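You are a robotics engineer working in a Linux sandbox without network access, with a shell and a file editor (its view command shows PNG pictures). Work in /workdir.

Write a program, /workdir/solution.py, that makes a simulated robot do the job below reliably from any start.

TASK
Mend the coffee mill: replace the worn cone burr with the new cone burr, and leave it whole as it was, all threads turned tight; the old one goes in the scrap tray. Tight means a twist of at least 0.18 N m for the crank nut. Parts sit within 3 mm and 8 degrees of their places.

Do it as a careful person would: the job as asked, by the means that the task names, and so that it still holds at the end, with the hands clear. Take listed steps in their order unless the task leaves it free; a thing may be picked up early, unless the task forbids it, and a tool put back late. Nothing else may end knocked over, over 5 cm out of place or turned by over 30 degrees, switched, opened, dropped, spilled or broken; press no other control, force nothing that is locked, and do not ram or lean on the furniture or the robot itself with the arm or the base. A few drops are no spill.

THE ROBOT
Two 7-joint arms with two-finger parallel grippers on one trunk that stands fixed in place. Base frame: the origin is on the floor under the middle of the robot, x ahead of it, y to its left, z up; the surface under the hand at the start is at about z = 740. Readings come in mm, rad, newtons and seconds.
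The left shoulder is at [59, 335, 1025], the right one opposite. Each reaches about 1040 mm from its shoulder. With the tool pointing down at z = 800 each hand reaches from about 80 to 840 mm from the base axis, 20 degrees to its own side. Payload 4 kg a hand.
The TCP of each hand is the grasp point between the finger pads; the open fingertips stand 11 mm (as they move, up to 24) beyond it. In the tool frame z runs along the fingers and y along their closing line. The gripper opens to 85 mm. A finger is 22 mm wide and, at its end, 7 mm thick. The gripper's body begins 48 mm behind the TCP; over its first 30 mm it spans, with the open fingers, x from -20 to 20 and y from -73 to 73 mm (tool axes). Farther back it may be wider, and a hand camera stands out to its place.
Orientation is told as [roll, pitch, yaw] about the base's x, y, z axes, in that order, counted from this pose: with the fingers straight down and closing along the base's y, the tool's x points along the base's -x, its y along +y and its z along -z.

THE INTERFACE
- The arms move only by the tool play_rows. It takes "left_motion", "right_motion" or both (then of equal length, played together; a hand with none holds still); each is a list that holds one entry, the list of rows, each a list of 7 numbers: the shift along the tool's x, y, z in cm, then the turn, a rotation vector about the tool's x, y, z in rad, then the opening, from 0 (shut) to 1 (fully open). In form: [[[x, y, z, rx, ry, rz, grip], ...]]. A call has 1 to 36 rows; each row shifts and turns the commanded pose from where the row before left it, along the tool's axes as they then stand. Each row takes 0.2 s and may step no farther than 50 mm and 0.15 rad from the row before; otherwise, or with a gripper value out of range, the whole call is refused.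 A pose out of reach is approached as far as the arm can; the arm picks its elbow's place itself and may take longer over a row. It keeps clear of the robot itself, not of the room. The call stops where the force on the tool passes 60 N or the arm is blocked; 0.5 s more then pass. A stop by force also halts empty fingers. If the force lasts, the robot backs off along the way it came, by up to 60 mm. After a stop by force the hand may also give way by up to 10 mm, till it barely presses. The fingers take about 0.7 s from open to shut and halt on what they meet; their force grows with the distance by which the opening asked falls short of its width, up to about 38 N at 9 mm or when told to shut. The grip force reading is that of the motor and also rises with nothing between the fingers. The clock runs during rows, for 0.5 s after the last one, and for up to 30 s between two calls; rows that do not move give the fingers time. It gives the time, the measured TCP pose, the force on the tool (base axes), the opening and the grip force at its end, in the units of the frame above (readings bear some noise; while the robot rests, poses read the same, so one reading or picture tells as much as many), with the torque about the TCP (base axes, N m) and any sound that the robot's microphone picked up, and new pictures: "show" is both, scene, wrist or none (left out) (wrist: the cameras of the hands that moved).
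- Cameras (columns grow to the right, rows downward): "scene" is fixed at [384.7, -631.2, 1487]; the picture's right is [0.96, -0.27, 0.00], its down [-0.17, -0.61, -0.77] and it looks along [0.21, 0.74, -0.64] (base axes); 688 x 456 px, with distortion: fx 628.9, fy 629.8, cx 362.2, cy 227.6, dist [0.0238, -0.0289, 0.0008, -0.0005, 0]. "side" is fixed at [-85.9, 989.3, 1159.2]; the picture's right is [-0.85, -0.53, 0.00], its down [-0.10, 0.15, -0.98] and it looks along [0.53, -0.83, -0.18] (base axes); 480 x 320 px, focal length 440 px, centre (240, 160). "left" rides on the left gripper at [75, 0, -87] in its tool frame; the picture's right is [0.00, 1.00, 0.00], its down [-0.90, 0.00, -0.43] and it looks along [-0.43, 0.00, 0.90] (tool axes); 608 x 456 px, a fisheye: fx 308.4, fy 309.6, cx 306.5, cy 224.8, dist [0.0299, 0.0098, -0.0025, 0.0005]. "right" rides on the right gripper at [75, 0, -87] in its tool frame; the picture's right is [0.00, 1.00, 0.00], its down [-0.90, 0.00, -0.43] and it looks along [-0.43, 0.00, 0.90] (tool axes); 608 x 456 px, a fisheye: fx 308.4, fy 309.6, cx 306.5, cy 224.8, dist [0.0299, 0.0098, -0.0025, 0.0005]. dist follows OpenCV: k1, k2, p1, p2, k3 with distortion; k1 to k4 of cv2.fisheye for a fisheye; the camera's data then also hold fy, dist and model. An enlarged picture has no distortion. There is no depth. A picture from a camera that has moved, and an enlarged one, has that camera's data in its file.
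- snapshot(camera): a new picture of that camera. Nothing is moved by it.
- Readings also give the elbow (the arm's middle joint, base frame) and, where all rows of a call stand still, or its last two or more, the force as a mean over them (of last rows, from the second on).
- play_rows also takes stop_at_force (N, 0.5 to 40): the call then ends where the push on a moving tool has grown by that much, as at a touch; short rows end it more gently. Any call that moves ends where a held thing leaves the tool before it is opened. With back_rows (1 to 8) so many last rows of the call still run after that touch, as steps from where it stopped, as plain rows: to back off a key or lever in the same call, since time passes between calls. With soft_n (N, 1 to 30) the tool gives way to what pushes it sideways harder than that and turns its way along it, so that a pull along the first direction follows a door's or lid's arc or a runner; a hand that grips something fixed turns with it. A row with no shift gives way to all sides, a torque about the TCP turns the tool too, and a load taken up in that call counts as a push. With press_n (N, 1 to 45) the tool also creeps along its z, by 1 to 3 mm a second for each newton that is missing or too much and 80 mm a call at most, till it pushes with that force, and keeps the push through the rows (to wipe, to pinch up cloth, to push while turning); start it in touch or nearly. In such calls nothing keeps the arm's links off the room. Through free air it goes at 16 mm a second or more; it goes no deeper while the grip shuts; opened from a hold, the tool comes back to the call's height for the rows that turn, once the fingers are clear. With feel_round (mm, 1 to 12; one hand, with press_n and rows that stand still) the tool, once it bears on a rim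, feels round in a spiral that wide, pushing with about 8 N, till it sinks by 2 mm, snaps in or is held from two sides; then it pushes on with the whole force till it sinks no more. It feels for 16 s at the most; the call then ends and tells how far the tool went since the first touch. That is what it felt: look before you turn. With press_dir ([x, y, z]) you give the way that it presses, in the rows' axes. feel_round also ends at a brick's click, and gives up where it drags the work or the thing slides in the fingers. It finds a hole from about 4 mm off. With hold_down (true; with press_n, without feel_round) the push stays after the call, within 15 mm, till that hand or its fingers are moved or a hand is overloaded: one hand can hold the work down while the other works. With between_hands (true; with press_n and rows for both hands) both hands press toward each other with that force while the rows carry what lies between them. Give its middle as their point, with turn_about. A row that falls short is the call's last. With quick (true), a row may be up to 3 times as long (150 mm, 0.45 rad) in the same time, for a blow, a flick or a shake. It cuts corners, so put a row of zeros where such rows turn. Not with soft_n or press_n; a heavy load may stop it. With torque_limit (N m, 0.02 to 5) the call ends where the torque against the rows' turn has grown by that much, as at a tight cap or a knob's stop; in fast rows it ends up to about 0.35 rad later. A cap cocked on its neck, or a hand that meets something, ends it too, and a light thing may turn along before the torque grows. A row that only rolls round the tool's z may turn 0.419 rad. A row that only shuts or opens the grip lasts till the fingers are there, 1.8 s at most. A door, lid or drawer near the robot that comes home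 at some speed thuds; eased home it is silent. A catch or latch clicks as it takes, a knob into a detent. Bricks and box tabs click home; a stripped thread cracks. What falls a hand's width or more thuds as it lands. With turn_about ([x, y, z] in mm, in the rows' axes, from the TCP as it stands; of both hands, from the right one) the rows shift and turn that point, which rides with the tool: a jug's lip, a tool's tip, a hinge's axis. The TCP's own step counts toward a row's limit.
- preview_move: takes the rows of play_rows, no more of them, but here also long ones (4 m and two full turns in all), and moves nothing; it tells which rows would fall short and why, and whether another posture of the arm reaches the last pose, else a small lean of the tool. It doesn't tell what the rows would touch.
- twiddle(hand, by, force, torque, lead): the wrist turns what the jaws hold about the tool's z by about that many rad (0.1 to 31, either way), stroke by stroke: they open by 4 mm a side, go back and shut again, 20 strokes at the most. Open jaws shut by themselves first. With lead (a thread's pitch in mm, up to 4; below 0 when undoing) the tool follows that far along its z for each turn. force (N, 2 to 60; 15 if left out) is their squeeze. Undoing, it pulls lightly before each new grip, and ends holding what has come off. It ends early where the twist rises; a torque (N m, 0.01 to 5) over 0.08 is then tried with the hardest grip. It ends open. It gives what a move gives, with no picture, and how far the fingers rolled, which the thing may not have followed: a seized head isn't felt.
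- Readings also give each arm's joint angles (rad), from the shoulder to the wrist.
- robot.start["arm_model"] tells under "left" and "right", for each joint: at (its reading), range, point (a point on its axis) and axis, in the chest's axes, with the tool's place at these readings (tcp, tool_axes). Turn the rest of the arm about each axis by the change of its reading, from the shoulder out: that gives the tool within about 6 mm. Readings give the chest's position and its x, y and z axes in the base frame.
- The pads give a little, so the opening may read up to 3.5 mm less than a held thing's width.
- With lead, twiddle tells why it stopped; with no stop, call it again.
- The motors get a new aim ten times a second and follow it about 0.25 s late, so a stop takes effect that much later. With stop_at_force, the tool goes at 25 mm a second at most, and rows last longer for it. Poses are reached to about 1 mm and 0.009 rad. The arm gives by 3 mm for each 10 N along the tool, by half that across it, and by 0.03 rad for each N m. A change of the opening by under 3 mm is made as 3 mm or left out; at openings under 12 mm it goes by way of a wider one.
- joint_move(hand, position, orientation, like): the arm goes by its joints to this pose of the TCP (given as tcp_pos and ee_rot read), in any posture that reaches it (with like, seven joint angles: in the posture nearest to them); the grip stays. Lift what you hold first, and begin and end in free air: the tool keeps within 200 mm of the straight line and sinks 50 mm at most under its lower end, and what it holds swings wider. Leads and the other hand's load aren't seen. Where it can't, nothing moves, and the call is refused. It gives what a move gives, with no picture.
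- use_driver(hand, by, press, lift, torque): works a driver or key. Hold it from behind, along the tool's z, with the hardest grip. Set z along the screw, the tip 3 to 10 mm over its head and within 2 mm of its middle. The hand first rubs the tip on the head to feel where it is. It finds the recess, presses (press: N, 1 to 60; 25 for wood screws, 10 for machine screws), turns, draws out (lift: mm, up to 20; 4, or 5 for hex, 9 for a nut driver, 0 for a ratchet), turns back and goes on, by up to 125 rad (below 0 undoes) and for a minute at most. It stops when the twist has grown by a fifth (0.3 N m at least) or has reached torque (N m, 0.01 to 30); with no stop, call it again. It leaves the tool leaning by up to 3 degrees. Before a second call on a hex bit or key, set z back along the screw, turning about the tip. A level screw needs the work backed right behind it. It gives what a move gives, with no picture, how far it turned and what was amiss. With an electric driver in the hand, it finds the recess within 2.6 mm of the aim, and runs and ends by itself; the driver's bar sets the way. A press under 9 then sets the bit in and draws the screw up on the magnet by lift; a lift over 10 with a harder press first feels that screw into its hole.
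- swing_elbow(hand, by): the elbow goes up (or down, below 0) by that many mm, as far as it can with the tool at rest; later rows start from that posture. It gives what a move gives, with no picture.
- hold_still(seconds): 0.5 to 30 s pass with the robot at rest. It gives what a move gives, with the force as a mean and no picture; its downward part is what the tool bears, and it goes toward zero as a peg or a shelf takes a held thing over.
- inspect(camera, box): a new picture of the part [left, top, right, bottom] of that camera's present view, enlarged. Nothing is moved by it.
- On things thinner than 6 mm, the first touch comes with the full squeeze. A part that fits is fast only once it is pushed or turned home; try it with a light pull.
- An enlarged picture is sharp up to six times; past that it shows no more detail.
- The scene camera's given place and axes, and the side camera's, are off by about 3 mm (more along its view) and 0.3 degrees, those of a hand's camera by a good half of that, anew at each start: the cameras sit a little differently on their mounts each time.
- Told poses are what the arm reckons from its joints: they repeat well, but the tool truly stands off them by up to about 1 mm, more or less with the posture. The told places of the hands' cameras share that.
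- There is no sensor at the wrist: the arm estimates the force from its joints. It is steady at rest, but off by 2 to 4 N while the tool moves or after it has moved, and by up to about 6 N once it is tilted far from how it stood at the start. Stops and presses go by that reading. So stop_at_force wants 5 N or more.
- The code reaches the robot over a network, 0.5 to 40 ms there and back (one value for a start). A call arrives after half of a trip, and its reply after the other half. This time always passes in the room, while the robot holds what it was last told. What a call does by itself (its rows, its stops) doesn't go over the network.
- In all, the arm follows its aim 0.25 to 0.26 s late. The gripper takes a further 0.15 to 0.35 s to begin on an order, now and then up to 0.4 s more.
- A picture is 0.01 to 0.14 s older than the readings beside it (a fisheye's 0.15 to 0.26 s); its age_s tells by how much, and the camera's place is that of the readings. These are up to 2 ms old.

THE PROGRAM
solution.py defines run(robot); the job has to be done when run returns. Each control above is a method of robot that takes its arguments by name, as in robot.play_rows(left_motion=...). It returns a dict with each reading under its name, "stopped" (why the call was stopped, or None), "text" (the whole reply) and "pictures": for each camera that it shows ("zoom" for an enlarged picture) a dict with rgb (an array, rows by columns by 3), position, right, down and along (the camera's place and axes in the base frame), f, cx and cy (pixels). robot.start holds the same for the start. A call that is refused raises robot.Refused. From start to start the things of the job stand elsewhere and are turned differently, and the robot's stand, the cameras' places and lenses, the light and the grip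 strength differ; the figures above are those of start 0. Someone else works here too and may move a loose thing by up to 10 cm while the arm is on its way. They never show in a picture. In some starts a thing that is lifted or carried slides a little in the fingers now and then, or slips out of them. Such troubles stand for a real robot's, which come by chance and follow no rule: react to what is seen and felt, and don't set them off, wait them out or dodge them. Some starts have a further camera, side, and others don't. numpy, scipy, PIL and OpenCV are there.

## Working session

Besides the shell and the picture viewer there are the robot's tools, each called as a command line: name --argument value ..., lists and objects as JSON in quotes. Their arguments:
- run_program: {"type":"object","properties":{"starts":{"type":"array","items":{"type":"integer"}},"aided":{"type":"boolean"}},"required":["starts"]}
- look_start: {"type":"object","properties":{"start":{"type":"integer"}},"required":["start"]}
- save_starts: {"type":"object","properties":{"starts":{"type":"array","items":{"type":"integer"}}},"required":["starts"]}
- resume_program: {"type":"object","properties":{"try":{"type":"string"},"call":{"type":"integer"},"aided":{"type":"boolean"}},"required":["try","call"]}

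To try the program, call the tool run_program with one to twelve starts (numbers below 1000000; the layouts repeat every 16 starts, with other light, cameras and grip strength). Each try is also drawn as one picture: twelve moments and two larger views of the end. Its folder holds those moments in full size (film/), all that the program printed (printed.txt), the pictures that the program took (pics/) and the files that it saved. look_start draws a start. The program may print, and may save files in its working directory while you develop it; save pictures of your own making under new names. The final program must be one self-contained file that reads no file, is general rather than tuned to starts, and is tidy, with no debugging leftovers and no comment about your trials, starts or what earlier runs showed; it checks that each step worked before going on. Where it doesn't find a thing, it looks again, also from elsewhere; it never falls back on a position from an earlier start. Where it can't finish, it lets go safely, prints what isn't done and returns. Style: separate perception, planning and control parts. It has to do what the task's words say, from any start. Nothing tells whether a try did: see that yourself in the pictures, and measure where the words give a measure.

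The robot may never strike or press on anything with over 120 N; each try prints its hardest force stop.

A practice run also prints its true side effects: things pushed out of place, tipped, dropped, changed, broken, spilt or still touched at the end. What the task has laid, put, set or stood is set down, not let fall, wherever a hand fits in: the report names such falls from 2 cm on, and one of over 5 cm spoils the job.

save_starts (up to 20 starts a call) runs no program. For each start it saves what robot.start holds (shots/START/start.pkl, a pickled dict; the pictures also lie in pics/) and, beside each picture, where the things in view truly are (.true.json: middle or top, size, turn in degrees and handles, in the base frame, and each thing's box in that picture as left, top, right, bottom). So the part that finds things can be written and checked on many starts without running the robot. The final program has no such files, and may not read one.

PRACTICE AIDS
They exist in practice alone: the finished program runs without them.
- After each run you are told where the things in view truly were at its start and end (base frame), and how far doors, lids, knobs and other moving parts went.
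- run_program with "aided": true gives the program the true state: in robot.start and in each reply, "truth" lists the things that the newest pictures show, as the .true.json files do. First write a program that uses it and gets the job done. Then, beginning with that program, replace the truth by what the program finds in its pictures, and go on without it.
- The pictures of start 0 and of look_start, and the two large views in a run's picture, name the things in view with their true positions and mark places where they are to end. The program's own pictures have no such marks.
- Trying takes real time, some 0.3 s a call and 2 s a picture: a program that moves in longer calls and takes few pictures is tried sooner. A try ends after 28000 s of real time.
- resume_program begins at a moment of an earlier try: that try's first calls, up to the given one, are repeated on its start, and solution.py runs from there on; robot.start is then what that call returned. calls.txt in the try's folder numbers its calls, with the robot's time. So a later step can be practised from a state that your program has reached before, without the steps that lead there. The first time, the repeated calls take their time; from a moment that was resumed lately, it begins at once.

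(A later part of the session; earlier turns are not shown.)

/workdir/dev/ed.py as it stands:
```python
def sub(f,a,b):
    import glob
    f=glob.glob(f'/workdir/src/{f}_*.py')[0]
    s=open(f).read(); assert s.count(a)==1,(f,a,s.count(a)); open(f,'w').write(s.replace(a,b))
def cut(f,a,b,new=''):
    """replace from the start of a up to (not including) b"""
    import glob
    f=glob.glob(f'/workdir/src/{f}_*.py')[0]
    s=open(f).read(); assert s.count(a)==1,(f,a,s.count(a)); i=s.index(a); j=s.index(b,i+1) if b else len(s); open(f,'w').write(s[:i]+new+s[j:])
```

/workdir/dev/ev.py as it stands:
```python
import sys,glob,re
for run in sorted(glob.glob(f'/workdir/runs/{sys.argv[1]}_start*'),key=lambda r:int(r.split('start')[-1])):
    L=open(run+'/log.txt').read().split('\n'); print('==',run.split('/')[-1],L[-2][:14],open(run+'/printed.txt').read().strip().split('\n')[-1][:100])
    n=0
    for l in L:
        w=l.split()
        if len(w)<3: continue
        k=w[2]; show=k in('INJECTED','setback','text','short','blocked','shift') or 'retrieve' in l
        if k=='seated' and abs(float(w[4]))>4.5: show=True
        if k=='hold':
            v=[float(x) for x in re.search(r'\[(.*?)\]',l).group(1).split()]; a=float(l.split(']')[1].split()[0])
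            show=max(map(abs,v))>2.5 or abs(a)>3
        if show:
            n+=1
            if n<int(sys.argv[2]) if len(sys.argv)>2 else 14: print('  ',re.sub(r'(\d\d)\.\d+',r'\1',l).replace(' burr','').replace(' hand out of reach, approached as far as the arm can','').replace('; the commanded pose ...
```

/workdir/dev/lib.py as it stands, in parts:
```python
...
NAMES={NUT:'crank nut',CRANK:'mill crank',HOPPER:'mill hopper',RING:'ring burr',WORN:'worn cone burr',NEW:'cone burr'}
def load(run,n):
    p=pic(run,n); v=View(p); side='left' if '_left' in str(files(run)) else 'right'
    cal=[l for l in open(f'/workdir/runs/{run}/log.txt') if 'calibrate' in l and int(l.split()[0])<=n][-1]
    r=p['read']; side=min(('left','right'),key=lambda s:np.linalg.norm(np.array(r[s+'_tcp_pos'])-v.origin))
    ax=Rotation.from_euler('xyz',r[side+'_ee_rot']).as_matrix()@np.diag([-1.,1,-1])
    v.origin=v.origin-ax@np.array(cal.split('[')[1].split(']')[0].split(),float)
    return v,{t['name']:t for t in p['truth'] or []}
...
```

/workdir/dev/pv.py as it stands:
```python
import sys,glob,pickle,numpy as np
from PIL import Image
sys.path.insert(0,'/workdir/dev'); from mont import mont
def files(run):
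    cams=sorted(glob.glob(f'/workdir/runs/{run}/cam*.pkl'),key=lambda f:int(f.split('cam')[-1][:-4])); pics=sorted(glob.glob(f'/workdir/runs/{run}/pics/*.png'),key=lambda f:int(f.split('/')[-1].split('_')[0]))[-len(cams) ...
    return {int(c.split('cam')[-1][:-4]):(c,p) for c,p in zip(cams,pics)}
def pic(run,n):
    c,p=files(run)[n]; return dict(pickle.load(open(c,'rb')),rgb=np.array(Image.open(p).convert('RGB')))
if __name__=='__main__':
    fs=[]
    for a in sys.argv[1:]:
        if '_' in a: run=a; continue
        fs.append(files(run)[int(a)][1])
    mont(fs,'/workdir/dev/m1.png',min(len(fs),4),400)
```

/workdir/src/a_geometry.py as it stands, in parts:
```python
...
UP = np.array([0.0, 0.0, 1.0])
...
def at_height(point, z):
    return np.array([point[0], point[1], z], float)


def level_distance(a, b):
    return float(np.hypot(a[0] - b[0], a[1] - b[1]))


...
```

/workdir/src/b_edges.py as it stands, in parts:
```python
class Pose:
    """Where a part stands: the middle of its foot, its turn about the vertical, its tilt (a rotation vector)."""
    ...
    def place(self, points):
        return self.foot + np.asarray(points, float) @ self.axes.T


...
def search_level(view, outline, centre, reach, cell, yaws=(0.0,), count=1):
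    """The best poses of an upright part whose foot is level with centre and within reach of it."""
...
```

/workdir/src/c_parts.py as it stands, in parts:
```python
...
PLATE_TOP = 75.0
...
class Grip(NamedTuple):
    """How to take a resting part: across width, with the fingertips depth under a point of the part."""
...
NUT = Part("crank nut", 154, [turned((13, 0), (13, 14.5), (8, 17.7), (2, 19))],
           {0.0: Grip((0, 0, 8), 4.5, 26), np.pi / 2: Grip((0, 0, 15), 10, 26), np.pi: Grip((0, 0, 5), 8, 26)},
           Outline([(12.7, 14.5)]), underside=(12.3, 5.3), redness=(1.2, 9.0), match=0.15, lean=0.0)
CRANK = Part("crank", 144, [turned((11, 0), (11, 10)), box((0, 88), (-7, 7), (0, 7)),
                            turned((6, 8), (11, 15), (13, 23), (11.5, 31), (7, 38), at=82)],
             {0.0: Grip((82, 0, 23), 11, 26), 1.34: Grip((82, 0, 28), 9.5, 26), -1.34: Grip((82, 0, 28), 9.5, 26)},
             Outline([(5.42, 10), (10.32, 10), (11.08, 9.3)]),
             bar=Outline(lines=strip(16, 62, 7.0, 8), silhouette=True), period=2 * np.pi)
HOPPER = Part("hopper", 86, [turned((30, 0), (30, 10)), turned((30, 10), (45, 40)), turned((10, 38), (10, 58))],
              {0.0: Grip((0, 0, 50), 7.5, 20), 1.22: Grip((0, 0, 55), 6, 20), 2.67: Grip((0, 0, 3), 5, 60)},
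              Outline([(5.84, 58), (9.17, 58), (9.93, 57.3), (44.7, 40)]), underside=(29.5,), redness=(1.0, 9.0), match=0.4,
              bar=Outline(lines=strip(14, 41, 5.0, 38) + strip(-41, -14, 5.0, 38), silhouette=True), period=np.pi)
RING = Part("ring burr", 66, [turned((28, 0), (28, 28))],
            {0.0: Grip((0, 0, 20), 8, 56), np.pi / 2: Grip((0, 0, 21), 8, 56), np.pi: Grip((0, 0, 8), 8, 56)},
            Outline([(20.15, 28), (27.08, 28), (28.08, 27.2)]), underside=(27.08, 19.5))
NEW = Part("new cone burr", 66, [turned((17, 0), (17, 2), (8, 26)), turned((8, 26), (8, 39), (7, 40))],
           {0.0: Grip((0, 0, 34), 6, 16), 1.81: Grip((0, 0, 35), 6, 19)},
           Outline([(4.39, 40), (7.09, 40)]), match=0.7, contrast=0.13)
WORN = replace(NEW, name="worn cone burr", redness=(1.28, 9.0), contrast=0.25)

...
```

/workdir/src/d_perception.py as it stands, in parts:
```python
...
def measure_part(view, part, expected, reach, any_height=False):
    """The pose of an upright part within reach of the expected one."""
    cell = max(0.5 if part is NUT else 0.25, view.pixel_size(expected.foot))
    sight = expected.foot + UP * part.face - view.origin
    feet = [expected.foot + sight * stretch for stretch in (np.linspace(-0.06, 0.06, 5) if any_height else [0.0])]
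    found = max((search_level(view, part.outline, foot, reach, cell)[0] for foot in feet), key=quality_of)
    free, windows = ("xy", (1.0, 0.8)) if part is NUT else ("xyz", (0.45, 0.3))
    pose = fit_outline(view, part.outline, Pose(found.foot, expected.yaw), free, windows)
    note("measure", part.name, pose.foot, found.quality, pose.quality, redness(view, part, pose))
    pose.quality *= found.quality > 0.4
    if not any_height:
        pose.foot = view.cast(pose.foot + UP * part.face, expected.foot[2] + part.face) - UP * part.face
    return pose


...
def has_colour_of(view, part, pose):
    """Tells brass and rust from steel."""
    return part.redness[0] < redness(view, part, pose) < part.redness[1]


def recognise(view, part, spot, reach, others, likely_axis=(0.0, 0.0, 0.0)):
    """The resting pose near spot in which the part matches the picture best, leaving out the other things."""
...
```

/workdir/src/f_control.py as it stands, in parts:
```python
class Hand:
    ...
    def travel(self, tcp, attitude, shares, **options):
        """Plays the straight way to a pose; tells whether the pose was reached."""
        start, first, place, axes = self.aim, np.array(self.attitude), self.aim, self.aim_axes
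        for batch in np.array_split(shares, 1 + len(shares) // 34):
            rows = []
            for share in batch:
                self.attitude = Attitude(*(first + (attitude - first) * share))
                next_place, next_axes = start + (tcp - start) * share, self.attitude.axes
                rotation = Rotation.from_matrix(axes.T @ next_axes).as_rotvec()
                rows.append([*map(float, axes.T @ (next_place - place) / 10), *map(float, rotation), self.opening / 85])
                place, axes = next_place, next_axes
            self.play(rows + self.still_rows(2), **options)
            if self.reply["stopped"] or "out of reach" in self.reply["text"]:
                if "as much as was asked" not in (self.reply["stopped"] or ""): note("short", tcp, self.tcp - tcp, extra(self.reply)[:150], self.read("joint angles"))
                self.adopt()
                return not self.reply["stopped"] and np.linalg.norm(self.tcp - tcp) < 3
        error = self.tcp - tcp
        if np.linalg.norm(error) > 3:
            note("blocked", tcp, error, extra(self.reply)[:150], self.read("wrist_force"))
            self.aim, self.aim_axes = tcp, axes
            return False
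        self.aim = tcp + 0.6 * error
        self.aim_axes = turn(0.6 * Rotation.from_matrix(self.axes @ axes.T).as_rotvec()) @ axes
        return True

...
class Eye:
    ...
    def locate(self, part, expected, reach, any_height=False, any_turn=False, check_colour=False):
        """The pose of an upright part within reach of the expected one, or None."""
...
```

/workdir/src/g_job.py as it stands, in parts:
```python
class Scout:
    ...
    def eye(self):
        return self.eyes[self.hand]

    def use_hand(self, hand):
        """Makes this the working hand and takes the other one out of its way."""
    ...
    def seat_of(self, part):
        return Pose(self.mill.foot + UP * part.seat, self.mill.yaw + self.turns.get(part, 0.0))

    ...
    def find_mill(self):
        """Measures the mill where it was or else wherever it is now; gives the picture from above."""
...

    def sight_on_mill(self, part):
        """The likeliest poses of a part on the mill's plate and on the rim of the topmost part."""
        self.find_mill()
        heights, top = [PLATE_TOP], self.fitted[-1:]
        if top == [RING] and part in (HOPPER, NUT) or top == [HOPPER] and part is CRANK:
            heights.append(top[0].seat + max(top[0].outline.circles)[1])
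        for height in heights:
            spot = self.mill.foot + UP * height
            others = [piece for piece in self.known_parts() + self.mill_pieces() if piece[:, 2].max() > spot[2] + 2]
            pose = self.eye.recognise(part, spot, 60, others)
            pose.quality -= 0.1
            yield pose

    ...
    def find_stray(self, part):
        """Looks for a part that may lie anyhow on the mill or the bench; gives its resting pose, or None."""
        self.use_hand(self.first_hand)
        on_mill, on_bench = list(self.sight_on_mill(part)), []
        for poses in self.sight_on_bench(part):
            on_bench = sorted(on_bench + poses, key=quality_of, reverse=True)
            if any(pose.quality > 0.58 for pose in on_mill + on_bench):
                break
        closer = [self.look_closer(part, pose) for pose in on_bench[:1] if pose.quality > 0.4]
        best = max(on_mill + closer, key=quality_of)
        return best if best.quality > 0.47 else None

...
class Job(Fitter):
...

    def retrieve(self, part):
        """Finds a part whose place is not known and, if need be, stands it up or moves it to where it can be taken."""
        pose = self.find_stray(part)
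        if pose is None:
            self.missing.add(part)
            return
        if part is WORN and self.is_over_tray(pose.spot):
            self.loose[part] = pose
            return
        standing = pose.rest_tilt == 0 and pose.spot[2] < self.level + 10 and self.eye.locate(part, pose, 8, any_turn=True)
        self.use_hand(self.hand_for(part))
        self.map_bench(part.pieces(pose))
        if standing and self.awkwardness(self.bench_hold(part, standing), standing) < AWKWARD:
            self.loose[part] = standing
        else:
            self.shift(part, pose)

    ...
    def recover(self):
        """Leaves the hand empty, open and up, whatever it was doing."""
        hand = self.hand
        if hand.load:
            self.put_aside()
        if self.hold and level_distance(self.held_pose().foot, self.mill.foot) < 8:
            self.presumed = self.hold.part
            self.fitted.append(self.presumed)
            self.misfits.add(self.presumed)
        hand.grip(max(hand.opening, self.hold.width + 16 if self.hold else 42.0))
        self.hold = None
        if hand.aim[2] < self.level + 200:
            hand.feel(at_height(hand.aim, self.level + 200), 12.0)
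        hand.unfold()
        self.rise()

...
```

```bash
cd /workdir; python3 dev/ev.py 039 30 | grep -v "feel_round" | cut -c1-140
```

```text
== 039_start28 373 837s end  Not done: the hopper is not fitted properly; the crank is not fitted properly; the crank nut is not 
   93 421s hold crank [0.93 -0.00 -2.90] -0.32  <T 692 -115 z913 y-81 t1>
   117 462s INJECTED DROP [477 -276 864] 
   117 465s setback hopper a part slipped out of the fingers  <T 686 -74 z913 y-81 t0>
   123 476s STEP hopper retrieve  <T 634 -178 z727 y160 t93>
   167 540s STEP hopper retrieve  <T 634 -178 z727 y160 t93>
   215 611s STEP hopper retrieve  <T 634 -178 z727 y160 t93>
   263 682s STEP hopper retrieve  <T 629 -178 z730 y148 t94>
   301 730s INJECTED DROP [481 78 949] 
   301 733s setback ring a part slipped out of the fingers  <T 482 81 z740 y-57 t0>
   306 740s STEP ring retrieve  <T 483 77 z740 y-57 t0>
   346 805s STEP hopper retrieve  <T 629 -178 z730 y148 t94>
== 039_start29 336 1019s end  The mill is mended.
   62 325s INJECTED DROP [672 52 934] 
   62 328s setback crank nut a part slipped out of the fingers  <T 671 53 z894 y-99 t0>
   83 382s hold crank nut [-0.07 1.01 -17] 0.00  <T 671 53 z955 y-120 t1>
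   186 567s INJECTED DROP [513 -91 968] 
   186 571s setback new cone a part slipped out of the fingers  <T 517 -96 z740 y55 t0>
   190 576s STEP new cone retrieve  <T 528 -90 z740 y75 t0>
== 039_start30 334 784s end  Not done: the new cone burr is not fitted properly; the ring burr is not fitted properly; the hopper
   98 447s INJECTED DROP [426 78 951] 
   98 452s setback crank a part slipped out of the fingers  <T 661 -54 z914 y-88 t0>
   103 459s STEP crank retrieve  <T 387 189 z740 y-55 t0>
   189 607s setback new cone the new cone is not where it was  <T 620 139 z740 y-170 t0>
   195 618s STEP new cone retrieve  <T 620 139 z740 y-170 t0>
   233 649s shift new cone right [618 -259 791] [0.83 0.00 -0.00] False 940  <T 620 139 z740 y-170 t0>
   240 667s setback new cone the new cone is not between the fingers  <T 620 139 z740 y-170 t0>
   246 681s STEP new cone retrieve  <T 620 139 z740 y-170 t0>
   284 713s shift new cone right [618 -259 791] [0.83 0.00 -0.00] False 839  <T 620 139 z740 y-170 t0>
   291 731s setback new cone the new cone is not between the fingers  <T 620 139 z740 y-170 t0>
   297 744s STEP new cone retrieve  <T 620 139 z740 y-170 t0>
== 039_start31 371 1073s end  The mill is mended.
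   173 530s INJECTED DROP [580 69 936] 
   173 534s setback new cone a part slipped out of the fingers  <T 585 74 z740 y-50 t0>
   179 542s STEP new cone retrieve  <T 591 59 z740 y-47 t0>
   269 694s setback crank the crank is not where it was  <T 423 -200 z740 y11 t0>
   275 706s STEP crank retrieve  <T 423 -200 z740 y11 t0>
   290 726s shift crank right [461 -188 776] [1.78 -0.60 -0.00] False 247  <T 423 -200 z740 y11 t0>
== 039_start32 349 1176s end  The mill is mended.
   57 282s blocked [677 28 932] [-0.30 0.20 -5.65]  [-2.00 0.60 -6.20] 
   126 531s INJECTED DROP [419 -216 980] 
   126 537s setback hopper a part slipped out of the fingers  <T 677 29 z913 y-72 t0>
   130 543s STEP hopper retrieve  <T 475 -308 z717 y-158 t70>
   150 580s shift hopper right [481 -336 806] [-1.29 -0.60 -0.00] True 1156  <T 475 -308 z717 y-158 t70>
== 039_start33 437 973s end  Not done: the new cone burr is not fitted properly; the ring burr is not fitted properly; the hopper
   69 348s INJECTED DROP [660 -37 974] 
   69 351s setback crank nut a part slipped out of the fingers  <T 678 -29 z894 y-145 t0>
   73 356s STEP crank nut retrieve  <T 573 -6 z734 y100 t151>
   92 374s shift crank nut right [566 0.40 768] [-0.57 0.66 -0.00] False 174  <T 573 -6 z734 y100 t151>
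   100 394s INJECTED DROP [567 -0.20 910] 
   100 396s setback crank nut a part slipped out of the fingers  <T 573 -6 z734 y100 t151>
   106 406s STEP crank nut retrieve  <T 578 -1 z735 y86 t151>
   125 424s shift crank nut right [573 7.13 768] [-0.77 0.66 -0.00] False 234  <T 578 -1 z735 y86 t151>
   223 623s INJECTED DROP [575 17 967] 
   223 627s setback worn cone a part slipped out of the fingers  <T 679 -30 z914 y-134 t0>
   227 631s STEP worn cone retrieve  <T 678 -30 z806 y-106 t0>
   259 658s setback new cone the new cone is not where it was  <T 501 -64 z740 y41 t0>
   265 669s STEP new cone retrieve  <T 501 -64 z740 y41 t0>
   305 742s setback new cone the new cone did not go down to its seat  <T 647 -47 z915 y37 t0>
   341 821s setback new cone the new cone did not go down to its seat  <T 646 -46 z915 y74 t0>
   377 904s setback new cone the new cone did not go down to its seat  <T 647 -46 z915 y92 t0>
   378 908s blocked [672 -32 968] [-0.60 -3.10 -0.37]  [1.00 0.60 -1.60] 
   379 909s blocked [672 -32 968] [-0.60 -3.10 -0.37]  [1.00 0.60 -1.70] 
   380 910s blocked [672 -32 968] [-0.60 -3.10 -0.37]  [1.10 0.60 -1.70] 
   381 912s blocked [672 -32 968] [-0.30 -3.00 0.10]  [1.10 0.60 -2.00] 
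   382 913s blocked [672 -32 968] [-0.30 -3.00 0.00]  [1.20 0.50 -2.00] 
   383 914s blocked [672 -32 968] [-0.30 -3.00 0.00]  [1.20 0.50 -2.10] 
   384 915s blocked [672 -32 968] [-0.40 -3.00 0.00]  [1.20 0.50 -2.10] 
```

```bash
cd /workdir; awk '$1>=180 && $1<=246' runs/039_start30/log.txt | cut -c1-170; grep -E "new cone" runs/039_start30/log.txt | head -3; python3 dev/pv.py 039_start30 189
```

```text
181 594s measure worn cone burr [502.56 -3.07 742.15] 0.75 0.93 1.96  <T 503 -3 z744 y-78 t0>
184 600s tray [502.00 -4.00 739.50] 0.96 2.60 
184 600s STEP new cone burr put_on  <T 620 139 z740 y-170 t0>
186 602s pick new cone burr 0.27 1488.40  <T 620 139 z740 y-170 t0>
189 607s measure new cone burr [620.93 -249.66 746.46] 0.30 0.32 1.07  <T 620 139 z740 y-170 t0>
189 607s setback new cone burr the new cone burr is not where it was  <T 620 139 z740 y-170 t0>
195 618s mill [659.76 -11.15 739.79] 1.72 0.95 0.92  <T 660 -12 z740 y-88 t0>
195 618s STEP new cone burr retrieve  <T 620 139 z740 y-170 t0>
197 620s mill [659.93 -11.17 739.86] 1.75 0.95 0.94  <T 660 -12 z740 y-88 t0>
198 620s recognise new cone burr [659.93 -11.17 814.50] [703.00 -46.87 814.50] 180.48 103.71 0.29 1.51  <T 620 139 z740 y-170 t0>
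201 624s recognise new cone burr [618.00 -252.00 739.50] [628.77 -258.80 739.50] 56.15 103.71 0.42 1.03  <T 620 139 z740 y-170 t0>
202 624s recognise new cone burr [-14.00 496.00 739.50] [14.90 524.90 739.50] 216.58 103.71 0.21 1.32  <T 620 139 z740 y-170 t0>
203 624s recognise new cone burr [608.00 -520.00 739.50] [604.60 -505.27 739.50] 16.04 103.71 0.57 2.21  <T 620 139 z740 y-170 t0>
204 624s recognise new cone burr [758.00 508.00 739.50] [758.00 513.10 739.50] 156.42 103.71 0.42 1.62  <T 620 139 z740 y-170 t0>
204 624s cover new cone burr [0.50 0.00 0.05 0.08]  <T 620 139 z740 y-170 t0>
207 628s recognise new cone burr [620.00 -250.00 739.50] [622.27 -258.50 739.50] 48.13 103.71 0.44 1.12  <T 620 139 z740 y-170 t0>
208 628s recognise new cone burr [600.00 -414.00 739.50] [589.23 -406.07 739.50] 328.88 103.71 0.35 2.30  <T 620 139 z740 y-170 t0>
209 628s recognise new cone burr [294.00 -370.00 739.50] [277.57 -390.40 739.50] 112.30 103.71 0.32 1.31  <T 620 139 z740 y-170 t0>
209 628s cover new cone burr [0.57 0.18 0.00]  <T 620 139 z740 y-170 t0>
212 632s recognise new cone burr [618.00 -246.00 739.50] [616.30 -251.67 739.50] 0.00 0.00 0.48 1.01  <T 620 139 z740 y-170 t0>
213 632s recognise new cone burr [-70.00 520.00 739.50] [-98.90 534.73 739.50] 0.00 0.00 0.33 1.25  <T 620 139 z740 y-170 t0>
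214 632s recognise new cone burr [-36.00 426.00 739.50] [-9.93 454.90 739.50] 232.62 103.71 0.22 1.25  <T 620 139 z740 y-170 t0>
215 632s recognise new cone burr [948.00 520.00 739.50] [924.77 537.57 739.50] 324.87 103.71 0.25 1.50  <T 620 139 z740 y-170 t0>
216 632s recognise new cone burr [408.00 502.00 739.50] [428.97 478.77 739.50] 184.49 103.71 0.25 1.72  <T 620 139 z740 y-170 t0>
217 632s recognise new cone burr [-14.00 366.00 739.50] [-24.77 341.07 739.50] 248.66 103.71 0.28 1.24  <T 620 139 z740 y-170 t0>
217 632s cover new cone burr [0.63 0.00 0.02 0.00 0.03 0.01]  <T 620 139 z740 y-170 t0>
220 636s recognise new cone burr [620.00 -254.00 739.50] [619.43 -259.10 739.50] 24.06 103.71 0.53 1.14  <T 620 139 z740 y-170 t0>
221 636s recognise new cone burr [526.00 -26.00 743.50] [534.50 -11.83 743.50] 328.88 103.71 0.36 2.10  <T 620 139 z740 y-170 t0>
222 636s recognise new cone burr [602.00 -444.00 739.50] [629.77 -474.03 739.50] 0.00 0.00 0.39 1.50  <T 620 139 z740 y-170 t0>
223 636s recognise new cone burr [940.00 -520.00 739.50] [967.77 -544.93 739.50] 52.14 103.71 0.62 1.22  <T 620 139 z740 y-170 t0>
224 636s recognise new cone burr [152.00 -302.00 739.50] [128.20 -313.33 739.50] 0.00 0.00 0.40 1.18  <T 620 139 z740 y-170 t0>
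225 636s recognise new cone burr [-36.00 -350.00 739.50] [-64.90 -329.03 739.50] 0.00 0.00 0.44 1.16  <T 620 139 z740 y-170 t0>
226 636s recognise new cone burr [12.00 400.00 739.50] [28.43 406.23 739.50] 228.61 103.71 0.31 1.26  <T 620 139 z740 y-170 t0>
227 636s recognise new cone burr [508.00 26.00 743.50] [499.50 34.50 743.50] 60.16 103.71 0.38 2.25  <T 620 139 z740 y-170 t0>
227 636s cover new cone burr [0.68 0.37 0.00 0.00 0.00 0.00 0.07 0.09]  <T 620 139 z740 y-170 t0>
230 646s recognise new cone burr [619.43 -259.10 739.50] [618.30 -259.67 739.50] 0.00 0.00 0.52 1.06  <T 620 139 z740 y-170 t0>
231 646s measure new cone burr [620.73 -256.06 759.77] 0.44 0.56 1.00  <T 620 139 z740 y-170 t0>
233 649s shift new cone burr right [618.30 -259.67 791.55] [0.83 0.00 -0.00] False 940.87  <T 620 139 z740 y-170 t0>
239 666s grip new cone burr 0.00 26.20 [0.00 -0.23 1.85]  <T 620 139 z740 y-170 t0>
240 667s setback new cone burr the new cone burr is not between the fingers  <T 620 139 z740 y-170 t0>
246 681s mill [660.18 -11.11 739.96] 1.75 0.95 0.95  <T 660 -12 z740 y-88 t0>
246 681s STEP new cone burr retrieve  <T 620 139 z740 y-170 t0>
27 54s measure new cone burr [611.29 -223.63 764.71] 0.46 0.73 1.06  <T 620 139 z740 y-170 t0>
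184 600s STEP new cone burr put_on  <T 620 139 z740 y-170 t0>
186 602s pick new cone burr 0.27 1488.40  <T 620 139 z740 y-170 t0>
```

View /workdir/dev/m1.png

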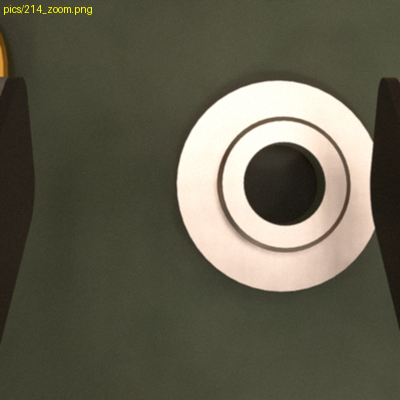

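```bash
cd /workdir; for r in runs/03[2-9]_*; do echo -n "$(basename $r): "; awk '$1<40 && /measure new cone/' $r/log.txt | sed -E 's/.*burr \[([0-9-]+)\.[0-9]+ ([0-9-]+)\.[0-9]+ [0-9.]+\] ([^<]*)<T ([0-9-]+ [0-9-]+).*/(\1,\2 \3 T\4)/' | tr '\n' ' '; echo; done | cut -c1-200; cd dev; cat > t11.py <<'EOF'
from lib import *
import glob
for run in sorted(glob.glob('/workdir/runs/03[6-9]_*')):
    run=run.split('/')[-1]; F=files(run); wide=[n for n in F if 'zoom' not in F[n][1] and n<26][1:]
    out=[]
    for n in wide[:4]:
        v,T=load(run,n)
        g=search_level(v,NEW.outline,np.array([500.,-80,739.5]),400,1.0,count=8)
        c=T.get('cone burr',{}).get('centre')
        k=[i for i,p in enumerate(g) if c is not None and level_distance(p.foot,c)<8]
        out.append(f"{k[0] if k else '-'}:{g[k[0]].quality if k else 0:.2f}/{max(p.quality for i,p in enumerate(g) if i not in k):.2f}")
    print(run,c,*out)
EOF
python3 t11.py
```

```text
032_start1: (617,-289 0.54 0.40 1.03   T514 -56) (624,286 0.75 0.45 1.71   T514 -56) (514,-57 1.00 0.95 0.99   T514 -56) 
032_start10: (473,-7 0.99 0.97 0.96   T473 -7) 
032_start15: (585,73 0.99 1.00 0.95   T585 74) 
032_start5: (521,-128 0.99 1.00 0.97   T520 -127) 
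032_start8: (446,-40 0.99 0.95 0.94   T446 -40) 
032_start9: (483,172 0.90 0.93 0.93   T481 177) 
033_start11: (567,59 0.99 1.00 0.88   T567 59) 
033_start12: (575,75 0.95 0.99 0.92   T575 76) 
033_start13: (518,-96 0.99 0.98 0.95   T517 -96) 
033_start14: (619,140 0.95 0.99 0.95   T620 139) 
033_start2: (500,-150 0.99 1.00 0.89   T500 -150) 
033_start5: (521,-127 0.99 1.00 0.97   T520 -127) 
034_start5: 
035_start5: 
036_start11: (567,59 0.99 1.00 0.88   T567 59) 
036_start12: (575,75 0.95 0.99 0.92   T575 76) 
036_start2: (500,-150 0.99 1.00 0.89   T500 -150) 
036_start5: (521,-127 0.99 1.00 0.97   T520 -127) 
037_start16: (613,-268 0.57 0.65 1.02   T634 -106) (634,-105 0.99 0.96 0.99   T634 -106) 
037_start17: (513,-58 0.99 1.00 1.01   T514 -56) 
037_start18: (499,-152 0.99 1.00 0.97   T500 -150) 
037_start19: (605,175 0.99 1.00 0.96   T606 173) 
037_start20: (466,-62 0.99 0.99 0.96   T467 -61) 
037_start3: (607,172 0.98 1.00 0.94   T606 173) 
037_start4: (466,-61 0.99 0.99 0.96   T467 -61) 
037_start7: (478,-36 0.99 1.00 0.97   T480 -37) 
038_start21: (613,-266 0.62 0.62 0.96   T520 -127) (623,290 0.82 0.41 1.58   T520 -127) (520,-127 0.99 0.96 0.92   T520 -127) 
038_start22: (443,-37 0.99 0.99 0.97   T444 -35) 
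038_start23: (478,-37 0.99 1.00 0.91   T480 -37) 
038_start24: (444,-40 0.99 1.00 0.92   T446 -40) 
038_start25: (479,179 0.90 0.97 1.00   T481 177) 
038_start26: (472,-7 0.99 0.99 0.97   T473 -7) 
038_start27: (566,58 0.94 0.97 0.98   T567 59) 
038_start7: (479,-36 0.99 1.00 0.97   T480 -37) 
039_start28: (576,75 0.99 1.00 0.90   T575 76) 
039_start29: (518,-96 0.99 1.00 0.99   T517 -96) 
039_start30: (611,-223 0.46 0.73 1.06   T620 139) 
039_start31: (585,74 0.98 1.00 0.94   T585 74) 
039_start32: (635,-105 0.93 0.99 0.96   T634 -106) 
039_start33: (513,-58 0.99 1.00 0.96   T514 -56) 
036_start11 [567.0, 59.0, 760.0] 0:0.92/0.84 0:0.92/0.86 0:0.95/0.85 0:0.94/0.91
036_start12 [575.0, 76.0, 760.0] 1:0.90/0.93 0:0.91/0.81 0:0.94/0.74 0:0.91/0.80
036_start2 [500.0, -150.0, 760.0] -:0.00/0.84 0:0.93/0.91 -:0.00/0.76 0:0.91/0.77
036_start5 [520.0, -127.0, 760.0] 0:0.91/0.81 0:0.95/0.90 0:0.93/0.81 0:0.93/0.79
037_start16 [634.0, -106.0, 760.0] 1:0.89/0.95 2:0.91/0.94 1:0.90/0.95 1:0.91/0.94
037_start17 [514.0, -56.0, 760.0] 1:0.93/0.94 0:0.92/0.84 0:0.93/0.90 0:0.90/0.89
037_start18 [500.0, -150.0, 760.0] -:0.00/0.93 0:0.91/0.90 -:0.00/0.94 0:0.93/0.88
037_start19 [606.0, 173.0, 760.0] 1:0.85/0.93 0:0.94/0.88 1:0.88/0.94 1:0.83/0.88
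037_start20 [467.0, -61.0, 760.0] 0:0.95/0.80 0:0.94/0.93 1:0.88/0.92 0:0.94/0.93
037_start3 [606.0, 173.0, 760.0] 1:0.88/0.88 0:0.92/0.77 0:0.88/0.85 0:0.89/0.83
037_start4 [467.0, -61.0, 760.0] 0:0.93/0.93 0:0.93/0.90 0:0.93/0.85 0:0.92/0.89
037_start7 [480.0, -37.0, 760.0] 0:0.93/0.92 0:0.93/0.90 0:0.93/0.88 0:0.93/0.93
038_start21 [520.0, -127.0, 760.0] 1:0.91/0.95 2:0.93/0.94 1:0.91/0.95 1:0.92/0.95
038_start22 [444.0, -35.0, 760.0] 0:0.94/0.92 0:0.94/0.91 0:0.94/0.92 0:0.88/0.79
038_start23 [480.0, -37.0, 760.0] 0:0.93/0.93 0:0.91/0.83 0:0.93/0.81 0:0.92/0.82
038_start24 [446.0, -40.0, 760.0] 0:0.92/0.76 0:0.90/0.71 0:0.93/0.77 0:0.90/0.79
038_start25 [481.0, 177.0, 760.0] -:0.00/0.90 0:0.88/0.82 -:0.00/0.87 0:0.85/0.80
038_start26 [473.0, -7.0, 760.0] 1:0.92/0.95 1:0.92/0.93 1:0.92/0.95 1:0.89/0.92
038_start27 [567.0, 59.0, 760.0] 1:0.89/0.92 0:0.90/0.89 0:0.92/0.77 1:0.87/0.88
038_start7 [480.0, -37.0, 760.0] 0:0.94/0.94 0:0.94/0.93 0:0.93/0.88 0:0.94/0.92
039_start28 [575.0, 76.0, 760.0] 1:0.89/0.95 1:0.91/0.92 0:0.92/0.88 1:0.91/0.94
039_start29 [517.0, -96.0, 760.0] 1:0.91/0.91 0:0.94/0.94 1:0.90/0.92 0:0.94/0.85
039_start30 [620.0, 139.0, 760.0] 1:0.84/0.87 2:0.81/0.95 1:0.91/0.94 2:0.81/0.96
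039_start31 [585.0, 74.0, 760.0] 0:0.92/0.89 0:0.91/0.81 0:0.93/0.89 0:0.92/0.78
039_start32 [634.0, -106.0, 760.0] 0:0.91/0.85 0:0.93/0.90 0:0.90/0.87 0:0.92/0.81
039_start33 [514.0, -56.0, 760.0] 0:0.91/0.91 0:0.93/0.90 0:0.92/0.92 0:0.91/0.90
```

```bash
cd /workdir; cat > dev/q3.py <<'EOF'
import glob,re,collections,numpy as np
D=collections.defaultdict(list)
for f in glob.glob('/workdir/runs/03[3-9]_*/log.txt')+glob.glob('/workdir/runs/0[4-9]*/log.txt'):
    for l in open(f):
        m=re.match(r'(\d+) \S+ measure ([a-z ]+) \[(.*?)\] (\S+) (\S+) (\S+)\s+<T (\S+) (\S+) z(\S+) y(\S+) t(\S+)>',l)
        if m:
            p=np.array(m[3].split(),float); d=np.hypot(p[0]-float(m[7]),p[1]-float(m[8])); d=abs(d-42) if m[2]=='crank' else d
            ok=d<6 and m[11]!='None' and float(m[11])<4
            D[m[2],ok].append((float(m[4]),float(m[5]),float(m[6])))
for k,v in sorted(D.items()):
    v=np.array(v); print(k,len(v),'found',np.round(np.percentile(v[:,0],[0,2,10,50,100]),2),'fit',np.round(np.percentile(v[:,1],[0,2,10,50,100]),2),'red',np.round(np.percentile(v[:,2],[0,100]),2))
EOF
python3 dev/q3.py; awk '$1>=117 && $1<=170' runs/039_start28/log.txt | grep -E "recog|cover|STEP" | cut -c1-150 | head -20;  python3 dev/pv.py 039_start28 126 129 130
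```

```text
('crank', False) 1 found [0.81 0.81 0.81 0.81 0.81] fit [0.61 0.61 0.61 0.61 0.61] red [1.15 1.15]
('crank', True) 155 found [0.08 0.61 0.67 0.81 0.92] fit [0.06 0.69 0.78 0.86 0.99] red [0.95 1.28]
('crank nut', False) 4 found [0.43 0.45 0.55 0.85 0.96] fit [0.28 0.28 0.28 0.31 0.47] red [1.39 1.58]
('crank nut', True) 113 found [0.59 0.6  0.64 0.86 0.91] fit [0.25 0.28 0.32 0.42 0.65] red [1.33 1.62]
('hopper', np.False_) 1 found [0.12 0.12 0.12 0.12 0.12] fit [0.24 0.24 0.24 0.24 0.24] red [1.08 1.08]
('hopper', True) 120 found [0.56 0.6  0.69 0.77 0.87] fit [0.57 0.58 0.62 0.71 0.96] red [1.11 1.66]
('new cone burr', np.False_) 12 found [0.01 0.01 0.01 0.37 0.82] fit [0.1  0.11 0.13 0.4  0.73] red [0.92 1.58]
('new cone burr', True) 107 found [0.42 0.85 0.9  0.99 1.  ] fit [0.4  0.96 0.98 1.   1.  ] red [0.88 1.22]
('ring burr', np.False_) 1 found [0.05 0.05 0.05 0.05 0.05] fit [0.04 0.04 0.04 0.04 0.04] red [0.98 0.98]
('ring burr', True) 132 found [0.73 0.77 0.82 0.9  0.97] fit [0.46 0.57 0.74 0.95 0.99] red [0.99 1.19]
('worn cone burr', True) 63 found [0.59 0.61 0.63 0.72 0.87] fit [0.75 0.8  0.83 0.92 1.  ] red [1.44 1.96]
123 476s STEP hopper retrieve  <T 634 -178 z727 y160 t93>
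126 477s recognise hopper [686.12 -74.81 814.30] [626.12 -109.31 814.30] 272.73 69.90 0.30 1.31  <T 634 -178 z727 y160 t93>
127 477s recognise hopper [686.12 -74.81 832.50] [678.62 -62.81 832.50] 284.76 152.98 0.44 1.44  <T 634 -178 z727 y160 t93>
130 482s recognise hopper [626.00 -204.00 739.30] [647.00 -202.50 739.30] 348.93 69.90 0.40 1.28  <T 634 -178 z727 y160 t93>
131 482s recognise hopper [686.00 -230.00 739.30] [645.50 -201.50 739.30] 348.93 69.90 0.40 1.29  <T 634 -178 z727 y160 t93>
132 482s recognise hopper [650.00 -488.00 739.30] [636.50 -443.00 739.30] 108.29 69.90 0.60 1.59  <T 634 -178 z727 y160 t93>
132 482s cover hopper [0.72 0.74 0.07]  <T 634 -178 z727 y160 t93>
135 488s recognise hopper [632.00 -196.00 739.30] [638.00 -184.00 739.30] 132.35 69.90 0.40 1.36  <T 634 -178 z727 y160 t93>
136 488s recognise hopper [694.00 -216.00 739.30] [637.00 -184.50 739.30] 132.35 69.90 0.41 1.35  <T 634 -178 z727 y160 t93>
136 488s cover hopper [0.67 0.67]  <T 634 -178 z727 y160 t93>
139 492s recognise hopper [660.00 -184.00 739.30] [637.50 -181.00 739.30] 344.92 69.90 0.48 1.39  <T 634 -178 z727 y160 t93>
140 492s recognise hopper [596.00 -172.00 739.30] [636.50 -181.00 739.30] 344.92 69.90 0.48 1.39  <T 634 -178 z727 y160 t93>
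141 492s recognise hopper [712.00 490.00 739.30] [719.50 535.00 739.30] 108.29 69.90 0.58 1.28  <T 634 -178 z727 y160 t93>
142 492s recognise hopper [824.00 520.00 739.30] [818.00 461.50 739.30] 200.54 69.90 0.63 1.09  <T 634 -178 z727 y160 t93>
142 492s cover hopper [0.77 0.77 0.00 0.03]  <T 634 -178 z727 y160 t93>
145 498s recognise hopper [624.00 -220.00 739.30] [640.50 -200.50 739.30] 36.10 152.98 0.43 1.32  <T 634 -178 z727 y160 t93>
146 498s recognise hopper [674.00 -262.00 739.30] [698.00 -221.50 739.30] 248.66 152.98 0.31 0.90  <T 634 -178 z727 y160 t93>
146 498s cover hopper [0.67 0.21]  <T 634 -178 z727 y160 t93>
149 505s recognise hopper [637.50 -181.00 739.30] [633.00 -182.50 739.30] 60.16 69.90 0.33 1.37  <T 634 -178 z727 y160 t93>
149 505s STEP ring burr take_off  <T 685 -74 z806 y-81 t0>
```

View /workdir/dev/m1.png

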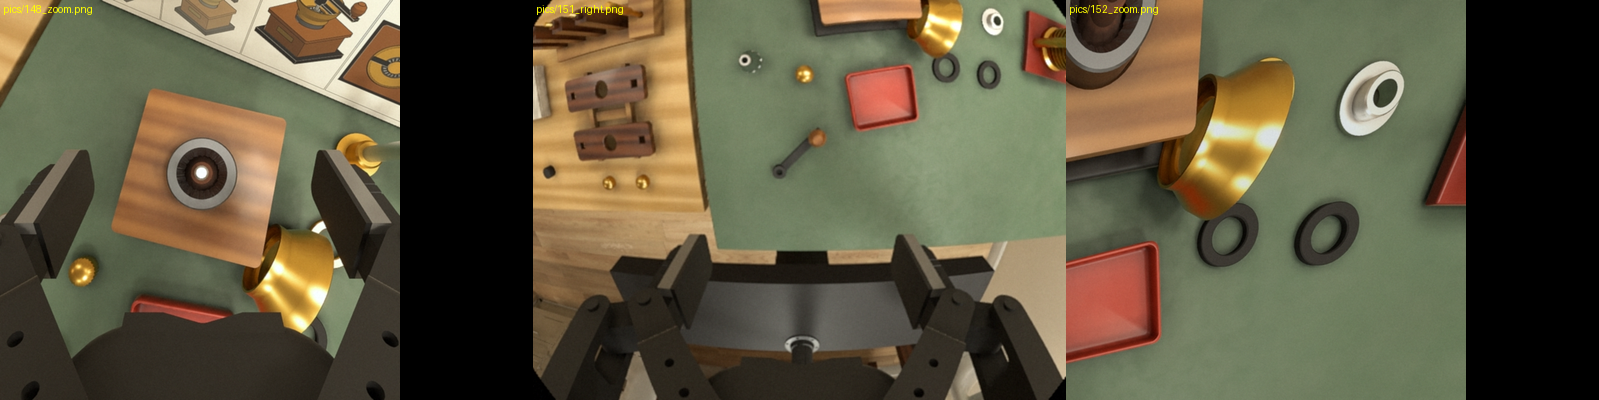

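```bash
cd /workdir; awk '$1>=368' runs/039_start33/log.txt | cut -c1-150 | head -32; awk '$1>=223 && $1<=262' runs/039_start33/log.txt | grep -E "recog|cover|STEP" | cut -c1-150 | head -12
```

```text
368 869s centre new cone burr [0.01 0.21 0.00]  <T 647 -46 z915 y92 t0>
369 873s lowered new cone burr 63.37 [1.80 1.40 0.50]  <T 647 -46 z915 y92 t0>
370 875s lowered new cone burr 39.77 [0.60 1.50 3.10]  <T 647 -46 z915 y92 t0>
371 876s lowered new cone burr 39.67 [1.20 0.40 3.00]  <T 647 -46 z915 y92 t0>
372 883s text feel_round the right tool went since the first touch: [-1.0, -0.5, -0.2] / stopped in row 3 (right hand): it sank and bears again, or is
373 884s lowered new cone burr 39.77 [0.70 0.90 -0.10]  <T 647 -46 z915 y92 t0>
374 885s lowered new cone burr 39.87 [3.20 1.70 0.50]  <T 647 -46 z915 y92 t0>
375 902s text feel_round the right tool went since the first touch: [0.0, -0.1, -0.2] 
376 903s lowered new cone burr 39.27 [2.00 2.70 0.70]  <T 647 -46 z915 y92 t0>
377 904s lowered new cone burr 39.27 [3.00 4.00 -0.30]  <T 647 -46 z915 y92 t0>
377 904s setback new cone burr the new cone burr did not go down to its seat  <T 647 -46 z915 y92 t0>
378 908s blocked [672.10 -32.40 968.07] [-0.60 -3.10 -0.37]  [1.00 0.60 -1.60] 
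379 909s blocked [672.10 -32.40 968.07] [-0.60 -3.10 -0.37]  [1.00 0.60 -1.70] 
380 910s blocked [672.10 -32.40 968.07] [-0.60 -3.10 -0.37]  [1.10 0.60 -1.70] 
381 912s blocked [672.10 -32.40 968.40] [-0.30 -3.00 0.10]  [1.10 0.60 -2.00] 
382 913s blocked [672.10 -32.40 968.40] [-0.30 -3.00 0.00]  [1.20 0.50 -2.00] 
383 914s blocked [672.10 -32.40 968.40] [-0.30 -3.00 0.00]  [1.20 0.50 -2.10] 
384 915s blocked [672.10 -32.40 968.40] [-0.40 -3.00 0.00]  [1.20 0.50 -2.10] 
385 916s blocked [672.10 -32.40 968.40] [-0.40 -3.00 0.00]  [1.10 0.60 -2.10] 
386 917s blocked [672.10 -32.40 968.40] [-0.40 -3.00 0.00]  [1.10 0.50 -2.10] 
391 923s mill [678.77 -29.82 739.49] 35.08 0.97 0.88  <T 678 -30 z740 y-145 t0>
391 923s STEP new cone burr take_off  <T 678 -30 z846 y97 t0>
396 931s mill [678.64 -29.97 739.50] 35.07 0.97 0.90  <T 678 -30 z740 y-145 t0>
398 933s shaft [678.50 -29.91 739.52] 0.90 0.82  <T 678 -30 z740 y-145 t0>
402 941s grip new cone burr 32.60 39.10 [-0.17 -0.13 0.84]  <T 678 -30 z846 y97 t0>
403 943s setback new cone burr the new cone burr is not between the fingers  <T 678 -30 z846 y97 t0>
408 951s mill [678.71 -29.49 739.43] 35.08 0.96 0.91  <T 678 -30 z740 y-145 t0>
408 951s STEP new cone burr retrieve  <T 679 -30 z846 y101 t0>
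410 952s mill [678.96 -29.87 739.57] 35.04 0.96 0.91  <T 678 -30 z740 y-145 t0>
411 952s recognise new cone burr [678.96 -29.87 814.52] [685.19 25.66 814.52] 304.81 103.71 0.30 1.53  <T 679 -30 z846 y101 t0>
414 956s recognise new cone burr [636.00 -520.00 739.52] [651.30 -536.43 739.52] 256.69 103.71 0.38 1.48  <T 679 -30 z846 y101 t0>
415 956s recognise new cone burr [598.00 -520.00 739.52] [601.40 -548.90 739.52] 168.45 103.71 0.31 2.10  <T 679 -30 z846 y101 t0>
227 631s STEP worn cone burr retrieve  <T 678 -30 z806 y-106 t0>
230 633s recognise worn cone burr [678.73 -29.61 814.52] [677.03 -89.11 814.52] 112.30 103.71 0.30 1.27  <T 678 -30 z806 y-106 t0>
233 637s recognise worn cone burr [-66.00 484.00 739.52] [-94.90 455.10 739.52] 0.00 0.00 0.22 1.22  <T 678 -30 z806 y-106 t0>
234 637s recognise worn cone burr [758.00 440.00 739.52] [758.00 455.30 739.52] 156.42 103.71 0.50 1.57  <T 678 -30 z806 y-106 t0>
235 637s recognise worn cone burr [762.00 -494.00 739.52] [777.87 -509.30 739.52] 152.41 103.71 0.28 0.94  <T 678 -30 z806 y-106 t0>
236 637s recognise worn cone burr [592.00 -474.00 739.52] [592.57 -450.20 739.52] 168.45 103.71 0.49 2.27  <T 678 -30 z806 y-106 t0>
237 637s recognise worn cone burr [490.00 -76.00 739.52] [500.77 -65.23 739.52] 0.00 0.00 0.41 0.95  <T 678 -30 z806 y-106 t0>
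237 637s cover worn cone burr [0.00 0.13 0.00 0.05 0.09]  <T 678 -30 z806 y-106 t0>
240 642s recognise worn cone burr [186.00 -450.00 739.52] [208.67 -427.90 739.52] 96.26 103.71 0.17 1.24  <T 678 -30 z806 y-106 t0>
240 642s cover worn cone burr [0.10]  <T 678 -30 z806 y-106 t0>
243 644s recognise worn cone burr [-70.00 384.00 739.52] [-81.90 356.80 739.52] 252.67 103.71 0.16 1.21  <T 678 -30 z806 y-106 t0>
244 644s recognise worn cone burr [18.00 416.00 739.52] [38.97 396.73 739.52] 0.00 0.00 0.26 1.19  <T 678 -30 z806 y-106 t0>
```

```bash
cd /workdir/dev; python3 - <<'EOF'
from ed import *
sub('f','''            self.aim, self.aim_axes = tcp, axes
            return False''','''            self.aim, self.aim_axes = tcp + 0.6 * np.clip(at_height(error, 0.0), -3, 3), axes
            return False''')
sub('c','match=0.7, contrast=0.13)','match=0.85, contrast=0.13)')
sub('c','redness=(1.28, 9.0), contrast=0.25)','redness=(1.28, 9.0), match=0.65, contrast=0.25)')
sub('d','pose.quality *= found.quality > 0.4','pose.quality *= found.quality > max(0.4, part.match - 0.25)')
sub('c','''1.22: Grip((0, 0, 55), 6, 20), 2.67: Grip((0, 0, 3), 5, 60)},''','''1.22: Grip((0, 0, 55), 6, 20), 1.6: Grip((0, 0, 55), 6, 20),
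               2.67: Grip((0, 0, 3), 5, 60)},''')
sub('g','''        self.find_mill()
        heights, top = [PLATE_TOP]''','''        heights, top = [PLATE_TOP]''')
sub('g','''        self.use_hand(self.first_hand)
        on_mill, on_bench =''','''        on_mill, on_bench =''')
sub('g','''    def sight_on_mill(self, part):''','''    def is_on_shaft(self, part):
        """Whether a part that got lost has fallen back into its place."""
        return (all(other.seat < part.seat for other in self.fitted)
                and self.eye.locate(part, self.seat_of(part), 2, any_turn=True, check_colour=True) is not None)

    def sight_on_mill(self, part):''')
sub('g','''        pose = self.find_stray(part)
        if pose is None:''','''        self.use_hand(self.first_hand)
        self.find_mill()
        if self.is_on_shaft(part):
            self.presume_fitted(part)
            return
        pose = self.find_stray(part)
        if pose is None:''')
sub('g','''            self.presumed = self.hold.part
            self.fitted.append(self.presumed)
            self.misfits.add(self.presumed)
''','''            self.presume_fitted(self.hold.part)
''')
sub('g','''    def retrieve(self, part):''','''    def presume_fitted(self, part):
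        """Counts a part that fell onto the shaft as one that has to come off again."""
        self.presumed = part
        self.fitted.append(part)
        self.misfits.add(part)

    def retrieve(self, part):''')
EOF
cat > t12.py <<'EOF'
from lib import *
for n in (130,135,139,145,149):
    v,T=load('039_start28',n); p=recognise(v,HOPPER,np.array([634.,-185,739.3]),20,[]); p=recognise(v,HOPPER,p.spot,6,[])
    print(n,p.spot,np.degrees(p.yaw),p.rest_tilt,p.quality,T.get('mill hopper',{}).get('centre'))
EOF
python3 t12.py
```

```text
130 [ 637.  -182.   739.3] 348.9312972346714 1.6 0.5677372217178345 [634.0, -178.0, 786.0]
135 [ 637.  -182.   739.3] 348.9312972346714 1.6 0.5560194253921509 [634.0, -178.0, 786.0]
139 [ 637.  -180.5  739.3] 348.9312972346714 1.6 0.641101598739624 [634.0, -178.0, 786.0]
145 [ 637.  -182.   739.3] 348.9312972346714 1.6 0.4926947355270386 [634.0, -178.0, 786.0]
149 [ 635.5 -180.5  739.3] 348.9312972346714 1.6 0.6699366569519043 [634.0, -178.0, 786.0]
```

```bash
cd /workdir/dev; cat > t13.py <<'EOF'
from lib import *
import re,glob
res=collections.defaultdict(list)
for run in ['038_start21','038_start22','038_start24','038_start27','039_start29']:
    for l in open(f'/workdir/runs/{run}/log.txt'):
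        m=re.match(r'(\d+) \S+ mill \[(.*?)\]',l)
        if not m: continue
        v,T=load(run,int(m[1])); foot=np.array(m[2].split(),float)
        on=[p for p in (WORN,NEW,RING,HOPPER,CRANK,NUT) if NAMES[p] in T and level_distance(T[NAMES[p]]['centre'],foot)<50 and T[NAMES[p]]['centre'][2]>800]
        top=max(on,key=lambda p:p.seat) if on else None
        for p in (WORN,NEW,RING,HOPPER,CRANK,NUT):
            if top and p.seat<top.seat: continue
            if top and p.seat==top.seat and p is not top and p not in (NEW,WORN): continue
            q=measure_part(v,p,Pose(foot+UP*p.seat),2)
            res[p.name,top.name if top else '-'].append(round(q.quality*has_colour_of(v,p,q),2))
for k,x in sorted(res.items()): print(k,min(x),max(x),len(x))
EOF
python3 t13.py
```

```text
('crank', '-') 0.0 0.0 2
('crank', 'crank') 0.59 0.63 10
('crank', 'hopper') 0.39 0.55 11
('crank', 'new cone burr') 0.28 0.46 12
('crank', 'worn cone burr') 0.28 0.43 10
('crank nut', '-') 0.0 0.0 2
('crank nut', 'crank') 0.0 0.0 10
('crank nut', 'crank nut') 0.18 0.76 17
('crank nut', 'hopper') 0.0 0.0 11
('crank nut', 'new cone burr') 0.0 0.0 12
('crank nut', 'worn cone burr') 0.0 0.27 10
('hopper', '-') 0.0 0.0 2
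('hopper', 'hopper') 0.54 0.66 11
('hopper', 'new cone burr') 0.0 0.35 12
('hopper', 'worn cone burr') 0.0 0.35 10
('new cone burr', '-') 0.0 0.0 2
('new cone burr', 'new cone burr') 0.57 0.79 12
('new cone burr', 'worn cone burr') 0.0 0.0 10
('ring burr', '-') 0.35 0.36 2
('worn cone burr', '-') 0.0 0.0 2
('worn cone burr', 'new cone burr') 0.0 0.79 12
('worn cone burr', 'worn cone burr') 0.39 0.57 10
```

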